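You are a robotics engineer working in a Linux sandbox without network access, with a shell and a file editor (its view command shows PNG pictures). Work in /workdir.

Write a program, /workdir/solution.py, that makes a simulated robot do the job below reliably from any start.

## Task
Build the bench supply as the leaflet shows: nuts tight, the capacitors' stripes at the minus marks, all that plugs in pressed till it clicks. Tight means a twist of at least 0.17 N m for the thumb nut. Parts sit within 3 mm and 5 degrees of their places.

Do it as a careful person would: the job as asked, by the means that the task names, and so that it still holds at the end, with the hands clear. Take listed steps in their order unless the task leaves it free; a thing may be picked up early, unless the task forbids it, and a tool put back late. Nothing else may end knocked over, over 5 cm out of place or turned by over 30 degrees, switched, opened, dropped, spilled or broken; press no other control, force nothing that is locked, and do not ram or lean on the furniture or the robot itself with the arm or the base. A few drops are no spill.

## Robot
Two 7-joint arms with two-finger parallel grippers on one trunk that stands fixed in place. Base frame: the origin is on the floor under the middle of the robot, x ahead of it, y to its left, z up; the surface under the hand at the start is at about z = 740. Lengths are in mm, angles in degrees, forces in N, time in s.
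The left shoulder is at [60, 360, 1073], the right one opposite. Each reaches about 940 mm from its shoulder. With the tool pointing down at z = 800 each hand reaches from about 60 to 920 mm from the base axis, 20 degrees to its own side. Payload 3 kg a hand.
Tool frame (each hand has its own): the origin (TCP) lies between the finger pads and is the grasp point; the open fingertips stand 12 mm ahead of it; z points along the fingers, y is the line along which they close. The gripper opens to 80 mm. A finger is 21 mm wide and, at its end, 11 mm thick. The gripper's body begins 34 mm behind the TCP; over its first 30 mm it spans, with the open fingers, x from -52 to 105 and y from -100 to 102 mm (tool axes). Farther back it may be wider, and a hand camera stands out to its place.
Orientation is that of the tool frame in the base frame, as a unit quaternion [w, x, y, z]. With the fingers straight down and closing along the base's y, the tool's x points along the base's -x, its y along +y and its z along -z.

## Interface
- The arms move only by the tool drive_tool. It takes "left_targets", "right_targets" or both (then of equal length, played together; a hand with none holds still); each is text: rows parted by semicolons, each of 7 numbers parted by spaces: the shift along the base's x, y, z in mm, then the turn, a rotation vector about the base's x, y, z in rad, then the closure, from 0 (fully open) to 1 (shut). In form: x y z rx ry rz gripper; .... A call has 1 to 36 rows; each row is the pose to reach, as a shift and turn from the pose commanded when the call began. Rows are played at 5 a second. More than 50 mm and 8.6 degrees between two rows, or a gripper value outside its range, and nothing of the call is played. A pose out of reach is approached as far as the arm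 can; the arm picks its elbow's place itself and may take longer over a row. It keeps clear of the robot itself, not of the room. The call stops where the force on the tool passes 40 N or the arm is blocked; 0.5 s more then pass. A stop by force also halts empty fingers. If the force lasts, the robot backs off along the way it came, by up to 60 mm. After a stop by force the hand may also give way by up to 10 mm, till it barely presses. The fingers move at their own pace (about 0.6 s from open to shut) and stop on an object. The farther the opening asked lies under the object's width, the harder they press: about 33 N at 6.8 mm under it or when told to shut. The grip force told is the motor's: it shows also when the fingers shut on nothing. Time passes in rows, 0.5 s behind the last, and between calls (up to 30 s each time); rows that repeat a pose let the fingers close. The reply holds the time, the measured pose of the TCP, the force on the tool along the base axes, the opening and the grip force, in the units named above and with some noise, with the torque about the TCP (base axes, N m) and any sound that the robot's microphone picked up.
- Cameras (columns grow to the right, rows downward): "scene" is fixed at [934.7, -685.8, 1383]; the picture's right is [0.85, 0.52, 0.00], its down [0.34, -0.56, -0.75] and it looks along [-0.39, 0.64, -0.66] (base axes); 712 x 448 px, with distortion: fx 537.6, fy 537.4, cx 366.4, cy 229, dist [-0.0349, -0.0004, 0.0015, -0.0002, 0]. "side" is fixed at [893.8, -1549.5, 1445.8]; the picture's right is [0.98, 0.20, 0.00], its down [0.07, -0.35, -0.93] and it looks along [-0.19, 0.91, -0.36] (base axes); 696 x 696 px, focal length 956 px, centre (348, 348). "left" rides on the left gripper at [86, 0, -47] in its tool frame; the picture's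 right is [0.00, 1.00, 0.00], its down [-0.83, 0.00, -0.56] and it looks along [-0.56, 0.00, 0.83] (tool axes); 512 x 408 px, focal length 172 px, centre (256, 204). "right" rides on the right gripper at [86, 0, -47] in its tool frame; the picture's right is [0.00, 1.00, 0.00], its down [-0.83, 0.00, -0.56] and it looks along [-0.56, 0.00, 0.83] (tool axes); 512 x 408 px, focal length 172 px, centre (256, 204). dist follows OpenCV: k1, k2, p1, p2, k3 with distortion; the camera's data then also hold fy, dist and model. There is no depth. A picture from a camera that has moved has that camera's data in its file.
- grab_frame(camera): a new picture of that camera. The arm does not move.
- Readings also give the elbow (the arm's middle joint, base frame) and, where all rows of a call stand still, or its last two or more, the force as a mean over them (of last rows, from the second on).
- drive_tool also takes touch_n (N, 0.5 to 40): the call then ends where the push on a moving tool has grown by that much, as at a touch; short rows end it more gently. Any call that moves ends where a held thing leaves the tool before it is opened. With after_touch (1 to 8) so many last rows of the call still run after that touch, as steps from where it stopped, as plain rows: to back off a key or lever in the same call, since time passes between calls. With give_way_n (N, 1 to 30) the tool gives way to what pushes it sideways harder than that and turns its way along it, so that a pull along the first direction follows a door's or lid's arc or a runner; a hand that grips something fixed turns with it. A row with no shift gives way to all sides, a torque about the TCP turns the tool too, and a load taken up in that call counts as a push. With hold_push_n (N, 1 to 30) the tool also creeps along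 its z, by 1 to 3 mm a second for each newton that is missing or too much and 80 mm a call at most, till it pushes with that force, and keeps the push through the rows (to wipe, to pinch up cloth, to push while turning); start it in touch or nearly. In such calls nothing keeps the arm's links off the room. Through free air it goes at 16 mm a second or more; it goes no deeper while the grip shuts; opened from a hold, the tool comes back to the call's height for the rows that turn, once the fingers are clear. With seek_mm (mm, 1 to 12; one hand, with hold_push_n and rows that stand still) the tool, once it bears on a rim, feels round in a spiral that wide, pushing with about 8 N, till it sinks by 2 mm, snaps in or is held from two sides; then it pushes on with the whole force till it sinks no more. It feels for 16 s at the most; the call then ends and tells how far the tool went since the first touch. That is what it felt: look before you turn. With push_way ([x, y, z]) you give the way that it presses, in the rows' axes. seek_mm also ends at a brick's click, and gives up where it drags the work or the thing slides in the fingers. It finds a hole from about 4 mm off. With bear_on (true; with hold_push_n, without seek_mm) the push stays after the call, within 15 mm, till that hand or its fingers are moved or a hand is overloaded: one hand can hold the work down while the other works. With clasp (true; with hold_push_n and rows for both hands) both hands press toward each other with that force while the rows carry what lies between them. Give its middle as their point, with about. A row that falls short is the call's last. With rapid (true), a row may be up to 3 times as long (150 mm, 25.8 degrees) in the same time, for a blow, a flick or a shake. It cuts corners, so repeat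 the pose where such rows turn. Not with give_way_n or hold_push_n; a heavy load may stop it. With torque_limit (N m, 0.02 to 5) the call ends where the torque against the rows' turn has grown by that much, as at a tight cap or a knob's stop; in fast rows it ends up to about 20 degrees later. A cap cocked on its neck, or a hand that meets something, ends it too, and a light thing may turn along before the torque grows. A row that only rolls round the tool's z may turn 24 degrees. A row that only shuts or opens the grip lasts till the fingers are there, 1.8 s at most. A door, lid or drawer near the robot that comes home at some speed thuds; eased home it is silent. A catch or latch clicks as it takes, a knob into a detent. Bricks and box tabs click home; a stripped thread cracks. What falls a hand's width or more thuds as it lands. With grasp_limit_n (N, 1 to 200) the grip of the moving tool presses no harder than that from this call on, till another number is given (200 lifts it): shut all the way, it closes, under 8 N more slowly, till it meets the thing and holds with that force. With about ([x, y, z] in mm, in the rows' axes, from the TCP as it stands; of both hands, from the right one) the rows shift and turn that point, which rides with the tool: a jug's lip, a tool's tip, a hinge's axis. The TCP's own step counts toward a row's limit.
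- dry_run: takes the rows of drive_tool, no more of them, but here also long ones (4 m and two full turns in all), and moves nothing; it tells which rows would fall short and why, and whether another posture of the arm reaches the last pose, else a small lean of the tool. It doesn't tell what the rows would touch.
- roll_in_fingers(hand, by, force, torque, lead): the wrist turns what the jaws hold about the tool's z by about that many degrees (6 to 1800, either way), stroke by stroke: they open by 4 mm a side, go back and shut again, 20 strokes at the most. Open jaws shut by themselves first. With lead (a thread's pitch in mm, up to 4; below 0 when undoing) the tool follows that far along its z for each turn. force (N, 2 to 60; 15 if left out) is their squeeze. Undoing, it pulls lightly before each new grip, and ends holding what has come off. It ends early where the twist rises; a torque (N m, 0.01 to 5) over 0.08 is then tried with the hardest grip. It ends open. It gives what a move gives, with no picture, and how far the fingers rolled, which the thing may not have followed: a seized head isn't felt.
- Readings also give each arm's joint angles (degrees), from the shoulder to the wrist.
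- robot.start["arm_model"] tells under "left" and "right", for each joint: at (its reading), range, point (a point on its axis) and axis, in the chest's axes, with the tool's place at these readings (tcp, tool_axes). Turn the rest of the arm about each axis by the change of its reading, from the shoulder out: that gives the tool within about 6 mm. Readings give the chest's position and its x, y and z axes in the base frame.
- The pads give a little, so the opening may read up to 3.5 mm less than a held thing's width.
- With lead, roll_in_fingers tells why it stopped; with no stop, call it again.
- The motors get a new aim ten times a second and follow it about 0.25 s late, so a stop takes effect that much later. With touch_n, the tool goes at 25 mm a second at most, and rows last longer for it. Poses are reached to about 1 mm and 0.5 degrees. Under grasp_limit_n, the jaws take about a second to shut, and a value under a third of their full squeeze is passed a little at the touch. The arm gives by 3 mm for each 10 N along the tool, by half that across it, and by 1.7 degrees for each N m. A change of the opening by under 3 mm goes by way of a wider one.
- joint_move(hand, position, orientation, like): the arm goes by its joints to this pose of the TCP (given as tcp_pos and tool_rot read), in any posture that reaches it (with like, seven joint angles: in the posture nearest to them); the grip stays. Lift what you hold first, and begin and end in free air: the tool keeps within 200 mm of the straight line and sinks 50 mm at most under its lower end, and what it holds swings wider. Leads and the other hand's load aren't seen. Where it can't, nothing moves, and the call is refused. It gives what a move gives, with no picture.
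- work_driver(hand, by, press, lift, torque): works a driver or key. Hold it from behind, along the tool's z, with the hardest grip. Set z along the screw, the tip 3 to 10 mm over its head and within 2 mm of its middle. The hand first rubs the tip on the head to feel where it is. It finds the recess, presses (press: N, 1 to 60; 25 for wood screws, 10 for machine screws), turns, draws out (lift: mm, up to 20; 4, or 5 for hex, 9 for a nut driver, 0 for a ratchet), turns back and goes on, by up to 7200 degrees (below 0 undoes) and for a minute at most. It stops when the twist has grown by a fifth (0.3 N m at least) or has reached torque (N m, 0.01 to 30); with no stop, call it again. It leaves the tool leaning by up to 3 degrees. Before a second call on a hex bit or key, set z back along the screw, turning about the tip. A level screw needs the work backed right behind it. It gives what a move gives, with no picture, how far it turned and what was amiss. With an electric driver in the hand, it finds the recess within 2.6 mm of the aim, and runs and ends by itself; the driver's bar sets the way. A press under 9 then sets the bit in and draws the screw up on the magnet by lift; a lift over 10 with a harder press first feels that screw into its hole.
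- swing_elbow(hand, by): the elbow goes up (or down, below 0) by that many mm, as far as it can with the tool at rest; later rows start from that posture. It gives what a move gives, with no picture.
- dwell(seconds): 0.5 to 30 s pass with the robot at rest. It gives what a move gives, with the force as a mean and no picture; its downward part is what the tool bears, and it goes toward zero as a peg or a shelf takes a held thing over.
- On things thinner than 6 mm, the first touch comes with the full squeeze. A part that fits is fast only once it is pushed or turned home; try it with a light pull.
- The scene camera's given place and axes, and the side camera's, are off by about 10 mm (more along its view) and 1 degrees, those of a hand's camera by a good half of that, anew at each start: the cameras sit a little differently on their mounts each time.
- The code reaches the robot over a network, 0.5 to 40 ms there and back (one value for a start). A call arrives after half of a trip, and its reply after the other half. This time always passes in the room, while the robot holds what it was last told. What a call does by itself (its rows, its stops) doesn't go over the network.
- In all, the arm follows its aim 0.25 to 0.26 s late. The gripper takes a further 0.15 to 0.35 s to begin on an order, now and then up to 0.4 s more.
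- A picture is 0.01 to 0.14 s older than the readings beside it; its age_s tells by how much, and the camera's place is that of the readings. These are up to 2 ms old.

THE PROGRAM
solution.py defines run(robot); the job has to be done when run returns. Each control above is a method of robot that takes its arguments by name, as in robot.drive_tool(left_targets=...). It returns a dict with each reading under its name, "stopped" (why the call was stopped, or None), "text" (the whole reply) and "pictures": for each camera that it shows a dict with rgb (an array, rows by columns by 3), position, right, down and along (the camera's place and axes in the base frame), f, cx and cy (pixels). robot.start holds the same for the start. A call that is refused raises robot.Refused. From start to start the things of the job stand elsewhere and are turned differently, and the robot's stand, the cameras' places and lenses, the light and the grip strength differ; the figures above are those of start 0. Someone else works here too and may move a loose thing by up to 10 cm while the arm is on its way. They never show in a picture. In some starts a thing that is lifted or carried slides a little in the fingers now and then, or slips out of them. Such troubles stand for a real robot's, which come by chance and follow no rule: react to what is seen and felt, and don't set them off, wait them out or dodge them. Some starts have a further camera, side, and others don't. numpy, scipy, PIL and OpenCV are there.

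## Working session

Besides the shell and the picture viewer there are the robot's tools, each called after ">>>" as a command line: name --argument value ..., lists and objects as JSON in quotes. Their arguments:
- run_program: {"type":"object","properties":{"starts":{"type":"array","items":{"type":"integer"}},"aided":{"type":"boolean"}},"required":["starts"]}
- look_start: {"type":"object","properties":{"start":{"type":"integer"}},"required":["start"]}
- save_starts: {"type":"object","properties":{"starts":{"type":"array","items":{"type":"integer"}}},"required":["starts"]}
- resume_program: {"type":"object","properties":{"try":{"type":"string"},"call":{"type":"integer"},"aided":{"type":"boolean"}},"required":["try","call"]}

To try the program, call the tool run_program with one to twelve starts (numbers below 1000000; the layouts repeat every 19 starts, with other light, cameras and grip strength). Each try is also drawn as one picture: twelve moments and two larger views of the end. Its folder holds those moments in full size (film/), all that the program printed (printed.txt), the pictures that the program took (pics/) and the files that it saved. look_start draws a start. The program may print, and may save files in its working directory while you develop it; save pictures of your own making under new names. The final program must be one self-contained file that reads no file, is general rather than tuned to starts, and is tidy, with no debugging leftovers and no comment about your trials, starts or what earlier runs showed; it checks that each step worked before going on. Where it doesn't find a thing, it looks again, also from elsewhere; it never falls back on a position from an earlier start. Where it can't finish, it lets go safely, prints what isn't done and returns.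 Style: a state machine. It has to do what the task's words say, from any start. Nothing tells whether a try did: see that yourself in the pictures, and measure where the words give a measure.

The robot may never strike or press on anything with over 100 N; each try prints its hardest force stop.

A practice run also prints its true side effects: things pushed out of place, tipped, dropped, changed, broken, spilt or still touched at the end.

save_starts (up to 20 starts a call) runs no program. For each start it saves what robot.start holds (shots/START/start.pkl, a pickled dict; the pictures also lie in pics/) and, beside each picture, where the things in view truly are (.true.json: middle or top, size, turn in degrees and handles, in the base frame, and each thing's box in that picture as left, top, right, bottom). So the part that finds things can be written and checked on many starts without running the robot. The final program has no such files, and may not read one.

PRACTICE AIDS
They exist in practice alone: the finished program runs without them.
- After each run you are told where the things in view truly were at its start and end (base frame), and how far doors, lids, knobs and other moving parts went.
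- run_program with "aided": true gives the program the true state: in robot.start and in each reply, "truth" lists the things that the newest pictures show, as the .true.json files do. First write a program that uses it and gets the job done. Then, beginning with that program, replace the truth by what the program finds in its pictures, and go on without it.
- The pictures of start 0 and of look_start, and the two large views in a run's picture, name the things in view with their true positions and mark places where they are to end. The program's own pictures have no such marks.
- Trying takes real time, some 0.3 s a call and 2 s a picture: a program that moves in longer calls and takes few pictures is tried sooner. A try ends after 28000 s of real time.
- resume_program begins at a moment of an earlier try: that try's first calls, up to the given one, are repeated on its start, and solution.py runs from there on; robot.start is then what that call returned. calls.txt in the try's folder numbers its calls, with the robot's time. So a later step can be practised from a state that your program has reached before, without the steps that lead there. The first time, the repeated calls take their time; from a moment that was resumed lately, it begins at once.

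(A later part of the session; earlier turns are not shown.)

View /workdir/dev/a.png

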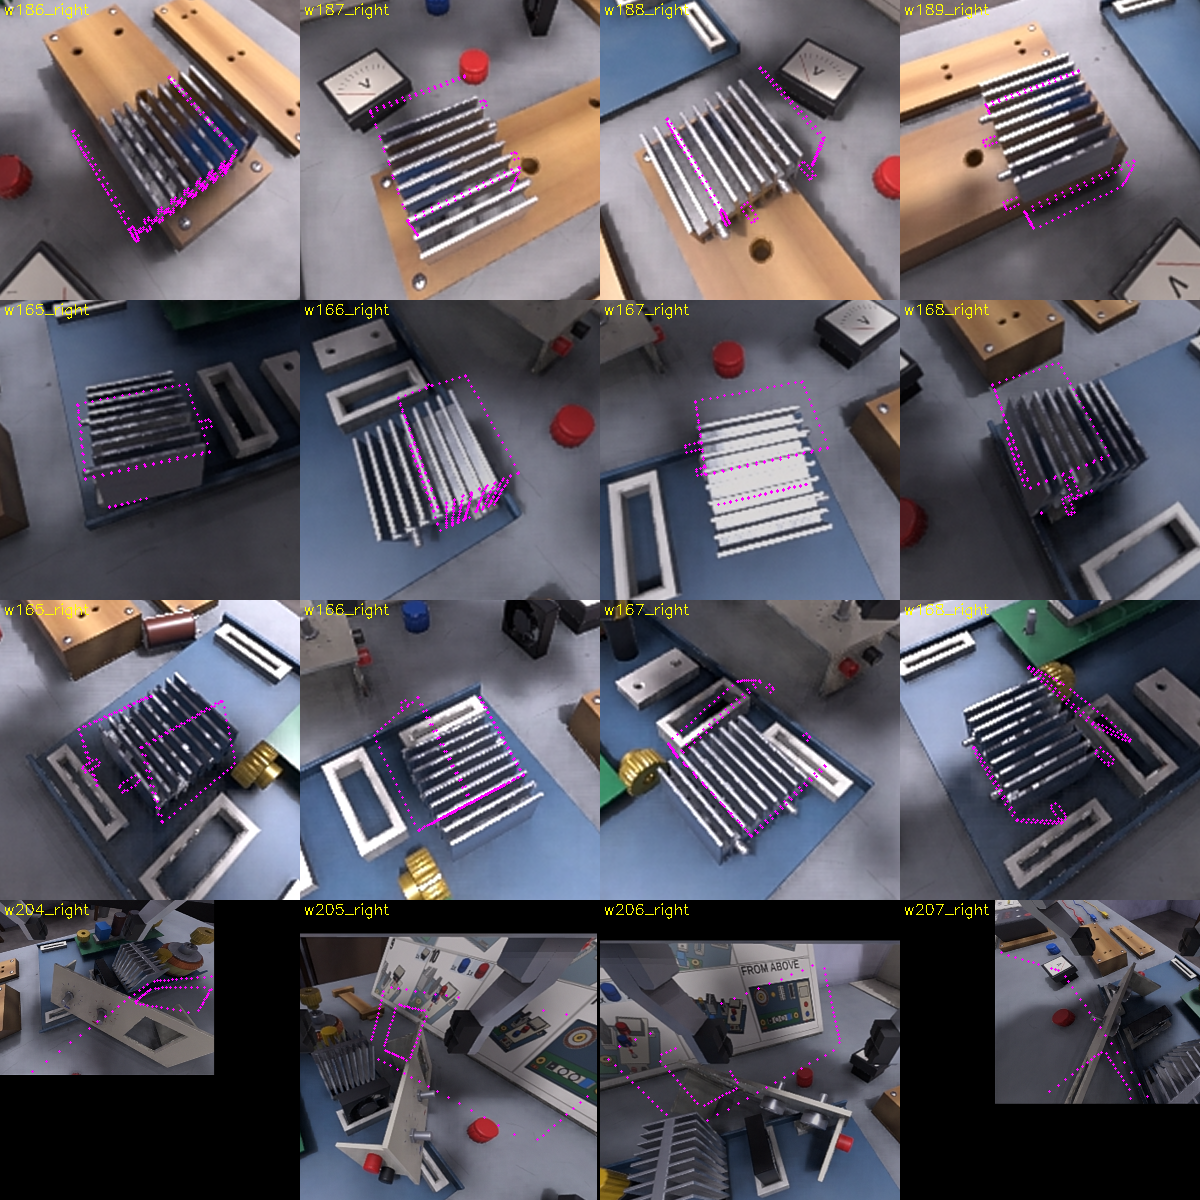

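```bash
cd /workdir; ls; wc -l src/*; cat dev/mk.py
```

```text
dev
pics
runs
shots
solution.py
src
start0
   123 src/a_geom.py
   119 src/b_shapes.py
   145 src/c_parts.py
   198 src/d_view.py
   296 src/e_find.py
   186 src/f_arm.py
   225 src/g_bench.py
   377 src/h_plan.py
   484 src/i_job.py
  2153 total
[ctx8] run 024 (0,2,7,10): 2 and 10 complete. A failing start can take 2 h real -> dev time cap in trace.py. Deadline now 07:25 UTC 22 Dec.
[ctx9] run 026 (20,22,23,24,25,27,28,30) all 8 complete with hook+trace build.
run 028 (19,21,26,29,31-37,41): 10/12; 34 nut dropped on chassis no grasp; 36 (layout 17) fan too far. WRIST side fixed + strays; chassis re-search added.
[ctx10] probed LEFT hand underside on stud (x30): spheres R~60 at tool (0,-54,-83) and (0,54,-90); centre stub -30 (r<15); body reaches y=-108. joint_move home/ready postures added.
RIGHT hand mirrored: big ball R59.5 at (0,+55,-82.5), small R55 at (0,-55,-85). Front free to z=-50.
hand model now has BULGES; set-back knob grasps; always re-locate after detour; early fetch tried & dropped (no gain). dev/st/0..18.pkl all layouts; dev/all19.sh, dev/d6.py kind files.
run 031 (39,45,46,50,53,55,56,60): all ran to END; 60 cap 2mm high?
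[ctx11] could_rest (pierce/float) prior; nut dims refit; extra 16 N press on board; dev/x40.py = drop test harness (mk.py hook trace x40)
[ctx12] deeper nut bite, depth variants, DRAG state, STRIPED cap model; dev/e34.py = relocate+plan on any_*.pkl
import sys,glob,base64,zlib,pickle,re
s=''.join(open(f).read() for f in sorted(glob.glob('/workdir/src/*.py')))
S=[]
for a in sys.argv[1:]:
    if a.endswith('.pkl'):
        d=pickle.load(open(a,'rb'))
        if 'key' not in d: d['key']=pickle.load(open('/workdir/shots/%s/start.pkl'%re.search(r'start(\d+)',a)[1],'rb'))['left_tcp_pos']
        S.append(d)
    else: s+='\n'+open(f'/workdir/dev/{a}.py').read()
if S: s+='\nimport base64,zlib,pickle\nSTATES=pickle.loads(zlib.decompress(base64.b64decode(%r)))\n'%base64.b64encode(zlib.compress(pickle.dumps(S)))
open('/workdir/solution.py','w').write(s.rstrip()+'\n')
```

```bash
cd /workdir; cat src/a_geom.py src/b_shapes.py src/c_parts.py
```

```text
"""Builds the bench supply: a state machine that finds, picks, sets and checks each part."""
import heapq
import itertools
import math
import re
from dataclasses import dataclass, field, replace
from enum import Enum
from functools import cache, cached_property

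import cv2
import numpy as np
from scipy.ndimage import maximum_filter1d
from scipy.optimize import least_squares
from scipy.spatial import ConvexHull, KDTree
from scipy.spatial.transform import Rotation

TABLE = 740.0
UP = np.array([0.0, 0.0, 1.0])


# ---------------------------------------------------------------- poses (4 x 4, mm, degrees)

def shift(x=0.0, y=0.0, z=0.0):
    pose = np.eye(4)
    pose[:3, 3] = x, y, z
    return pose


def spin(vector):
    pose = np.eye(4)
    pose[:3, :3] = Rotation.from_rotvec(vector).as_matrix()
    return pose


def turn(axis, degrees):
    i, j = {"x": (1, 2), "y": (2, 0), "z": (0, 1)}[axis]
    pose, cos, sin = np.eye(4), math.cos(math.radians(degrees)), math.sin(math.radians(degrees))
    pose[i, i], pose[i, j], pose[j, i], pose[j, j] = cos, -sin, sin, cos
    return pose


def placed(x, y, z, yaw=0.0):
    return shift(x, y, z) @ turn("z", yaw)


def moved(values):
    """A shift along and a turn about the three axes."""
    return shift(*values[:3]) @ spin(np.radians(values[3:]))


def raised(pose, height):
    return shift(z=height) @ pose


def inverse(pose):
    back = np.eye(4)
    back[:3, :3] = pose[:3, :3].T
    back[:3, 3] = -pose[:3, 3] @ pose[:3, :3]
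    return back


def carry(pose, points):
    return np.asarray(points, float) @ pose[:3, :3].T + pose[:3, 3]


def twist(start, goal):
    """The turn from start to goal, as a rotation vector in the base frame."""
    return Rotation.from_matrix(goal[:3, :3] @ start[:3, :3].T).as_rotvec()


def angle(start, goal):
    return math.degrees(np.linalg.norm(twist(start, goal)))


def distance(start, goal):
    return float(np.linalg.norm(goal[:3, 3] - start[:3, 3]))


def off_line(point, start, end):
    """How far the point is from the line that runs from start to end."""
    way = end - start
    return float(np.linalg.norm(start + way * np.clip((point - start) @ way / (way @ way + 1e-9), 0, 1) - point))


def between(start, goal, share):
    pose = spin(twist(start, goal) * share) @ start
    pose[:3, 3] = start[:3, 3] + (goal[:3, 3] - start[:3, 3]) * share
    return pose


def yaw_of(pose):
    return math.degrees(math.atan2(pose[1, 0] - pose[0, 1], pose[0, 0] + pose[1, 1]))


def tilt_of(pose):
    return math.degrees(math.acos(np.clip(pose[2, 2], -1, 1)))


def upright(pose):
    return tilt_of(pose) < 6


def wrap(degrees, period=360.0):
    return (degrees + period / 2) % period - period / 2


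def pointing_down(yaw, lean=0.0, bank=0.0):
    """Fingers down, leaning ahead by lean and aside by bank; the camera is behind them, facing yaw."""
    return turn("z", yaw) @ turn("x", bank) @ turn("y", 180 - lean)


def heading_of(tool):
    """The yaw, lean and bank that pointing_down would take for this pose of a tool."""
    return np.degrees([math.atan2(-tool[0, 1], tool[1, 1]), math.atan2(-tool[2, 0], -tool[2, 2]),
                       math.asin(np.clip(tool[2, 1], -1, 1))])


def drawn_back(tool, way):
    """The tool's pose after it has gone up this far in the plane between its fingers."""
    up = UP - tool[2, 1] * tool[:3, 1]
    return shift(*way * up / np.linalg.norm(up)) @ tool


# ---------------------------------------------------------------- shapes

def segment(start, end, spacing=3.0):
    start, end = np.array(start, float), np.array(end, float)
    length = np.linalg.norm(end - start)
    count = int(np.clip(length / spacing, 3, 16))
    along = (np.arange(count)[:, None] + 1) / (count + 1)
    return np.hstack([start + (end - start) * along, np.tile((end - start) / length, (count, 1))])


def circle(radius, z, at=(0, 0)):
    a = np.linspace(0, 2 * np.pi, int(np.clip(radius * 3, 4, 40)), endpoint=False)
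    cos, sin = np.cos(a), np.sin(a)
    return np.c_[at[0] + radius * cos, at[1] + radius * sin, 0 * a + z, -sin, cos, 0 * a]


def corners(size, at):
    return [(at[0] + i * size[0] / 2, at[1] + j * size[1] / 2)
            for i, j in ((-1, -1), (1, -1), (1, 1), (-1, 1))]


def rectangle(size, z, at=(0, 0)):
    c = corners(size, at)
    return np.vstack([segment((*c[i - 1], z), (*c[i], z)) for i in range(4)])


class Box:
    """An upright box. Edges are rows of a point and its tangent."""

    def __init__(self, size, low, high, at=(0, 0), drawn=True):
        self.size, self.low, self.high, self.at, self.drawn = size, low, high, at, drawn
        self.middle = np.array([*at, (low + high) / 2])
        self.half = np.array([*size, high - low]) / 2
        self.lines = np.vstack([rectangle(size, low, at), rectangle(size, high, at)]
                               + [segment((*c, low), (*c, high)) for c in corners(size, at)
                                  if high - low > 5])

    def edges(self, eye):
        return self.lines

    def hides(self, points, rays, margin):
        near = (self.middle - self.half - margin - points) / rays
        far = (self.middle + self.half + margin - points) / rays
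        return np.maximum(np.minimum(near, far).max(1), 0) < np.minimum(np.maximum(near, far).min(1), 1)

    def gap(self, points):
        out = np.abs(points - self.middle) - self.half
        return np.linalg.norm(np.maximum(out, 0), axis=1) + np.minimum(out.max(1), 0)

    def skin(self, spacing):
        axes = [np.linspace(-h, h, math.ceil(2 * h / spacing) + 1) for h in self.half]
        grid = np.stack(np.meshgrid(*axes), -1).reshape(-1, 3)
        return self.middle + grid[(np.abs(grid) > self.half - 1e-6).any(1)]

    def sections(self, first_yaw):
        """The yaws at which fingers can shut on it, with the length of the face they meet and its width."""
        return [(yaw, *(self.size[::-1] if yaw % 180 else self.size)) for yaw in range(0, 360, 90)]


class Cylinder:
    """An upright cylinder."""

    def __init__(self, radius, low, high, at=(0, 0), drawn=True):
        self.radius, self.low, self.high, self.at, self.drawn = radius, low, high, at, drawn
        self.lines = np.vstack([circle(radius, low, at), circle(radius, high, at)])

    def edges(self, eye):
        way = eye[:2] - self.at
        if self.high - self.low < 5 or np.hypot(*way) <= self.radius:
            return self.lines
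        bearing, spread = math.atan2(way[1], way[0]), math.acos(self.radius / np.hypot(*way))
        sides = [self.at + self.radius * np.array([math.cos(a), math.sin(a)])
                 for a in (bearing - spread, bearing + spread)]
        return np.vstack([self.lines] + [segment((*s, self.low), (*s, self.high), 2) for s in sides])

    def hides(self, points, rays, margin):
        flat = points[:, :2] - self.at
        a, b = (rays[:, :2] ** 2).sum(1), (flat * rays[:, :2]).sum(1)
        square = b * b - a * ((flat ** 2).sum(1) - (self.radius + margin) ** 2)
        root = np.sqrt(np.maximum(square, 0))
        low = (self.low - margin - points[:, 2]) / rays[:, 2]
        high = (self.high + margin - points[:, 2]) / rays[:, 2]
        enter = np.maximum(np.maximum((-b - root) / a, np.minimum(low, high)), 0)
        return (square > 0) & (enter < np.minimum(np.minimum((root - b) / a, np.maximum(low, high)), 1))

    def gap(self, points):
        out = np.c_[np.linalg.norm(points[:, :2] - self.at, axis=1) - self.radius,
                    np.maximum(self.low - points[:, 2], points[:, 2] - self.high)]
        return np.linalg.norm(np.maximum(out, 0), axis=1) + np.minimum(out.max(1), 0)

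    def skin(self, spacing):
        heights = np.linspace(self.low, self.high, math.ceil((self.high - self.low) / spacing) + 1)
        return np.vstack([circle(self.radius, z, self.at)[:, :3] for z in heights])

    def sections(self, first_yaw):
        return [(first_yaw + yaw, 0, 2 * self.radius) for yaw in range(0, 360, 20)]


class Ball:
    def __init__(self, radius, middle):
        self.radius, self.middle = radius, np.array(middle, float)

    def gap(self, points):
        return np.linalg.norm(points - self.middle, axis=1) - self.radius

    def skin(self, spacing):
        angles = np.linspace(0, np.pi, math.ceil(np.pi * self.radius / spacing) + 1)
        return self.middle + np.vstack([circle(self.radius * math.sin(a), self.radius * math.cos(a))[:, :3] for a in angles])


def hidden(solids, points, eye, margin):
    rays = eye - points
    rays[np.abs(rays) < 1e-6] = 1e-6
    out = np.zeros(len(points), bool)
    for solid in solids:
        out |= solid.hides(points, rays, margin)
    return out


# ---------------------------------------------------------------- the parts

SIGHTS = Rotation.random(500, random_state=0).apply(UP)


def spread_over(rows, count):
    return rows[np.linspace(0, len(rows) - 1, count).astype(int)]


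@dataclass(eq=False)
class Kind:
    """A part's shape about the middle of the face it sits on; x runs along the chassis.

    The first solid is its body. face holds points of its top that have its colour: log red/green,
    log blue/green and log brightness, all against the bench; coats are the colours of its sides,
    where they differ. It looks the same again when turned by period (0: round).
    """
    name: str
    solids: list
    face: np.ndarray
    colour: tuple
    marks: list = field(default_factory=list)
    period: float = 0.0
    coats: tuple = ()

    def edges(self, eye):
        """The edges that show from this eye."""
        edges = np.vstack([s.edges(eye) for s in self.solids if s.drawn] + self.marks)
        return edges[~hidden(self.solids, edges[:, :3], eye, -0.25)]

    @cached_property
    def middle(self):
        return (self.skin.min(0) + self.skin.max(0)) / 2

    @cached_property
    def span(self):
        return float(np.linalg.norm(self.skin - self.middle, axis=1).max())

    @cached_property
    def core(self):
        """Some points well inside the body."""
        skin = self.solids[0].skin(4.0)
        return spread_over(skin + 0.3 * (skin.mean(0) - skin), 24)

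    @cached_property
    def looks(self):
        """For each of the SIGHTS, an equal number of the edges that show from there."""
        return np.array([spread_over(self.edges(self.middle + 150 * sight), 56) for sight in SIGHTS])

    @cached_property
    def skin(self):
        return np.vstack([solid.skin(4.0) for solid in self.solids])

    @cached_property
    def outline(self):
        """The level edges that show from straight above."""
        edges = np.vstack([s.lines[s.lines[:, 2] == s.high] for s in self.solids if s.drawn]
                          + [mark for mark in self.marks if not mark[:, 5].any()])
        return edges[~hidden(self.solids, edges[:, :3], 1e4 * UP, -0.25)]

    @cached_property
    def pins(self):
        """How far its pins stand out; without any it can stand on the bench."""
        return max(0.0, -self.skin[:, 2].min())

    @cached_property
    def radius(self):
        return float(np.linalg.norm(self.skin[:, :2], axis=1).max())


@dataclass(eq=False)
class Thing:
    """A part in the room. Once it is built in, base is the thing that it sits on."""
    kind: Kind
    pose: np.ndarray
    base: "Thing" = None

    def skin(self):
        return carry(self.pose, self.kind.skin)

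    def gap(self, points):
        local = carry(inverse(self.pose), points)
        return np.min([solid.gap(local) for solid in self.kind.solids], axis=0)


def pins(spread):
    return [Cylinder(1.5, -7, 0, (0, y)) for y in (-spread, spread)]


TALL_STUD, SHORT_STUDS = (-95, 44), ((-117, -43), (43, -43))
FUSE_HOLDER, SINK_SEAT, FAN_SLOT = (-42, 45), (-3, 45), (43, 45)
PANEL_SLOTS = ((101, -66), (101, 66))
SOCKETS = (-45, -15, 14, 44)
WINDOW, SHAFTS = (0, 36), ((0, -9.7), (0, -46.7))
WHITE, BLACK, WOOD = (0.03, -0.03, 0.1), (0.02, 0.08, -1.1), (0.28, -0.42, 0.0)

CHASSIS = Kind("chassis", [
    Box((270, 154.4), 6.5, 9), *[Box((270, 2.8), 6.5, 18, (0, y)) for y in (-78.6, 78.6)],
    Cylinder(3, 9, 69, TALL_STUD), *[Cylinder(2.5, 9, 42, at) for at in SHORT_STUDS],
    Cylinder(8.8, 9, 43, FUSE_HOLDER), Box((24.1, 48.1), 9, 17, SINK_SEAT),
    Box((22.2, 52), 9, 22, FAN_SLOT), *[Box((52, 12), 9, 17, at) for at in PANEL_SLOTS]],
    rectangle((150, 40), 9, (-10, -20)), (-0.26, 0.2, -0.3), [circle(30, 9.4, TALL_STUD)], 360)
BOARD = Kind("board", [Box((186, 56), 0, 2), Box((116.2, 22.2), 2, 10), Box((20, 9), 2, 11, (-78, -22))],
             rectangle((130, 50), 2), (-0.64, -0.34, -0.75),
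             [circle(3.4, 2, (x, 0)) for x in (-80, 80)]
             + [circle(2.5, 10, (x, y)) for x in SOCKETS for y in (-5, 5)], 360)
PANEL = Kind("panel", [Box((56.4, 140.3), 40, 42.8), *[Box((39.6, 3), 0, 40, (0, y)) for y in (-66, 66)],
                       *[Cylinder(3, 43, 56, at, drawn=False) for at in SHAFTS]],
             rectangle((46, 130), 43), (0.04, -0.13, 0.3), [rectangle((35.8, 30.3), 42.8, WINDOW)], 360)
STAND = Kind("board's stand", [Box((186, 56), 0, 12)], rectangle((130, 8), 12), WOOD, [], 180)
LOW_RACK = Kind("low rack", [Box((150, 40), 0, 11)], rectangle((130, 34), 11), WOOD,
                [circle(2.7, 11.5, at) for at in corners((138, 28), (0, 0))], 180)
HIGH_RACK = Kind("high rack", [Box((150, 56), 0, 32)], rectangle((80, 46), 32), WOOD,
                 [circle(2.7, 32.5, at) for at in corners((138, 44), (0, 0))], 180)
TEST_RIG = Kind("test rig", [Box((99, 92), 12, 46), Box((136, 113), 0, 12, drawn=False)],
                rectangle((88, 80), 46), (0.0, 0.12, -0.8), [], 180)
SPACER = Kind("spacer", [Cylinder(7, 0, 14)], circle(5.2, 14), WHITE, [circle(3.4, 13.7), circle(3.4, 0.3)])
RING = Kind("transformer", [Cylinder(29.1, 8.3, 22.5), Cylinder(24, 0, 30, drawn=False)],
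            circle(20, 30), (0.6, -0.47, -0.55))
DISC = Kind("clamp disc", [Cylinder(21.8, 0, 2), Cylinder(8.7, 2, 12)], circle(16, 2), WHITE, [circle(4, 11.7), circle(4, 0)])
NUT = Kind("thumb nut", [Cylinder(11.9, 6.2, 15.6), Cylinder(7, 0, 6.2)],
           circle(7.5, 15.6), (0.22, -0.75, -0.5), [circle(3.4, 15.6), circle(3.4, 0)])
CAPACITOR = Kind("capacitor", [Cylinder(10.9, 0.5, 34.5), *pins(5)], circle(5, 34.5), (0.02, 0.03, -0.15),
                 [circle(8.8, 34.7)], coats=((0.55, -0.08, -0.6),))
STRIPED = replace(CAPACITOR, marks=CAPACITOR.marks + [segment((x, -9.7, 1), (x, -9.7, 34), 2) for x in (-5.4, 5.4)])
RECTIFIER = Kind("rectifier", [Box((19.6, 21.4), 0.3, 13.7), *pins(5)], circle(7, 13.7), BLACK, [circle(2.6, 13.7)], 180)
RELAY = Kind("relay", [Box((19.6, 25.6), 0.3, 21.7), *pins(5)], circle(6, 21.7), (-0.68, 0.45, -0.45), [], 180)
FUSE = Kind("fuse carrier", [Cylinder(8.2, 0, 12.8), Cylinder(4, -27, 0)],
            circle(4, 12.8), (0.19, -1.08, -0.2))
SINK = Kind("heat sink", [Box((29.8, 49.8), 0, 44.7, drawn=False), *pins(15),
                          *[Box((29.8, 1.5), 0, 44.7, (0, y)) for y in (-24.15, 24.15)]],
            rectangle((1, 40), 44.7), (0.02, 0.04, -0.2),
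            [segment((3 * x, 6.04 * fin + y, 44.7), (14.9 * x, 6.04 * fin + y, 44.7))
             for x in (-1, 1) for y in (-0.75, 0.75) for fin in range(-3, 4)]
            + [segment((x, 6.04 * fin + 1, 44.7), (x, 6.04 * fin + 5, 44.7))
               for x in (-2.5, 2.5) for fin in range(-4, 4)], 180)
FAN = Kind("fan", [Box((12, 41), 0, 41)], rectangle((4, 30), 41), BLACK,
           [circle(radius, x)[:, (2, 0, 1, 5, 3, 4)] + (0, 0, 20.5, 0, 0, 0) for radius in (8.5, 18) for x in (-6, 6)], 180)
METER = Kind("meter", [Box((42.7, 37), 16, 28.3), Box((33.5, 28), 0, 16)], circle(11, 28.3), WHITE,
             [rectangle((37.3, 30.2), 28.4)], 180, (WHITE, BLACK))
RED_KNOB, BLUE_KNOB = (
    Kind(name, [Cylinder(10.2, 0.4, 15.9)], circle(6, 16.8), colour, [circle(9.1, 16.8), circle(3.5, 0.4)])
    for name, colour in (("red knob", (1.1, 0.0, -0.7)), ("blue knob", (-0.5, 0.6, -0.6))))
```

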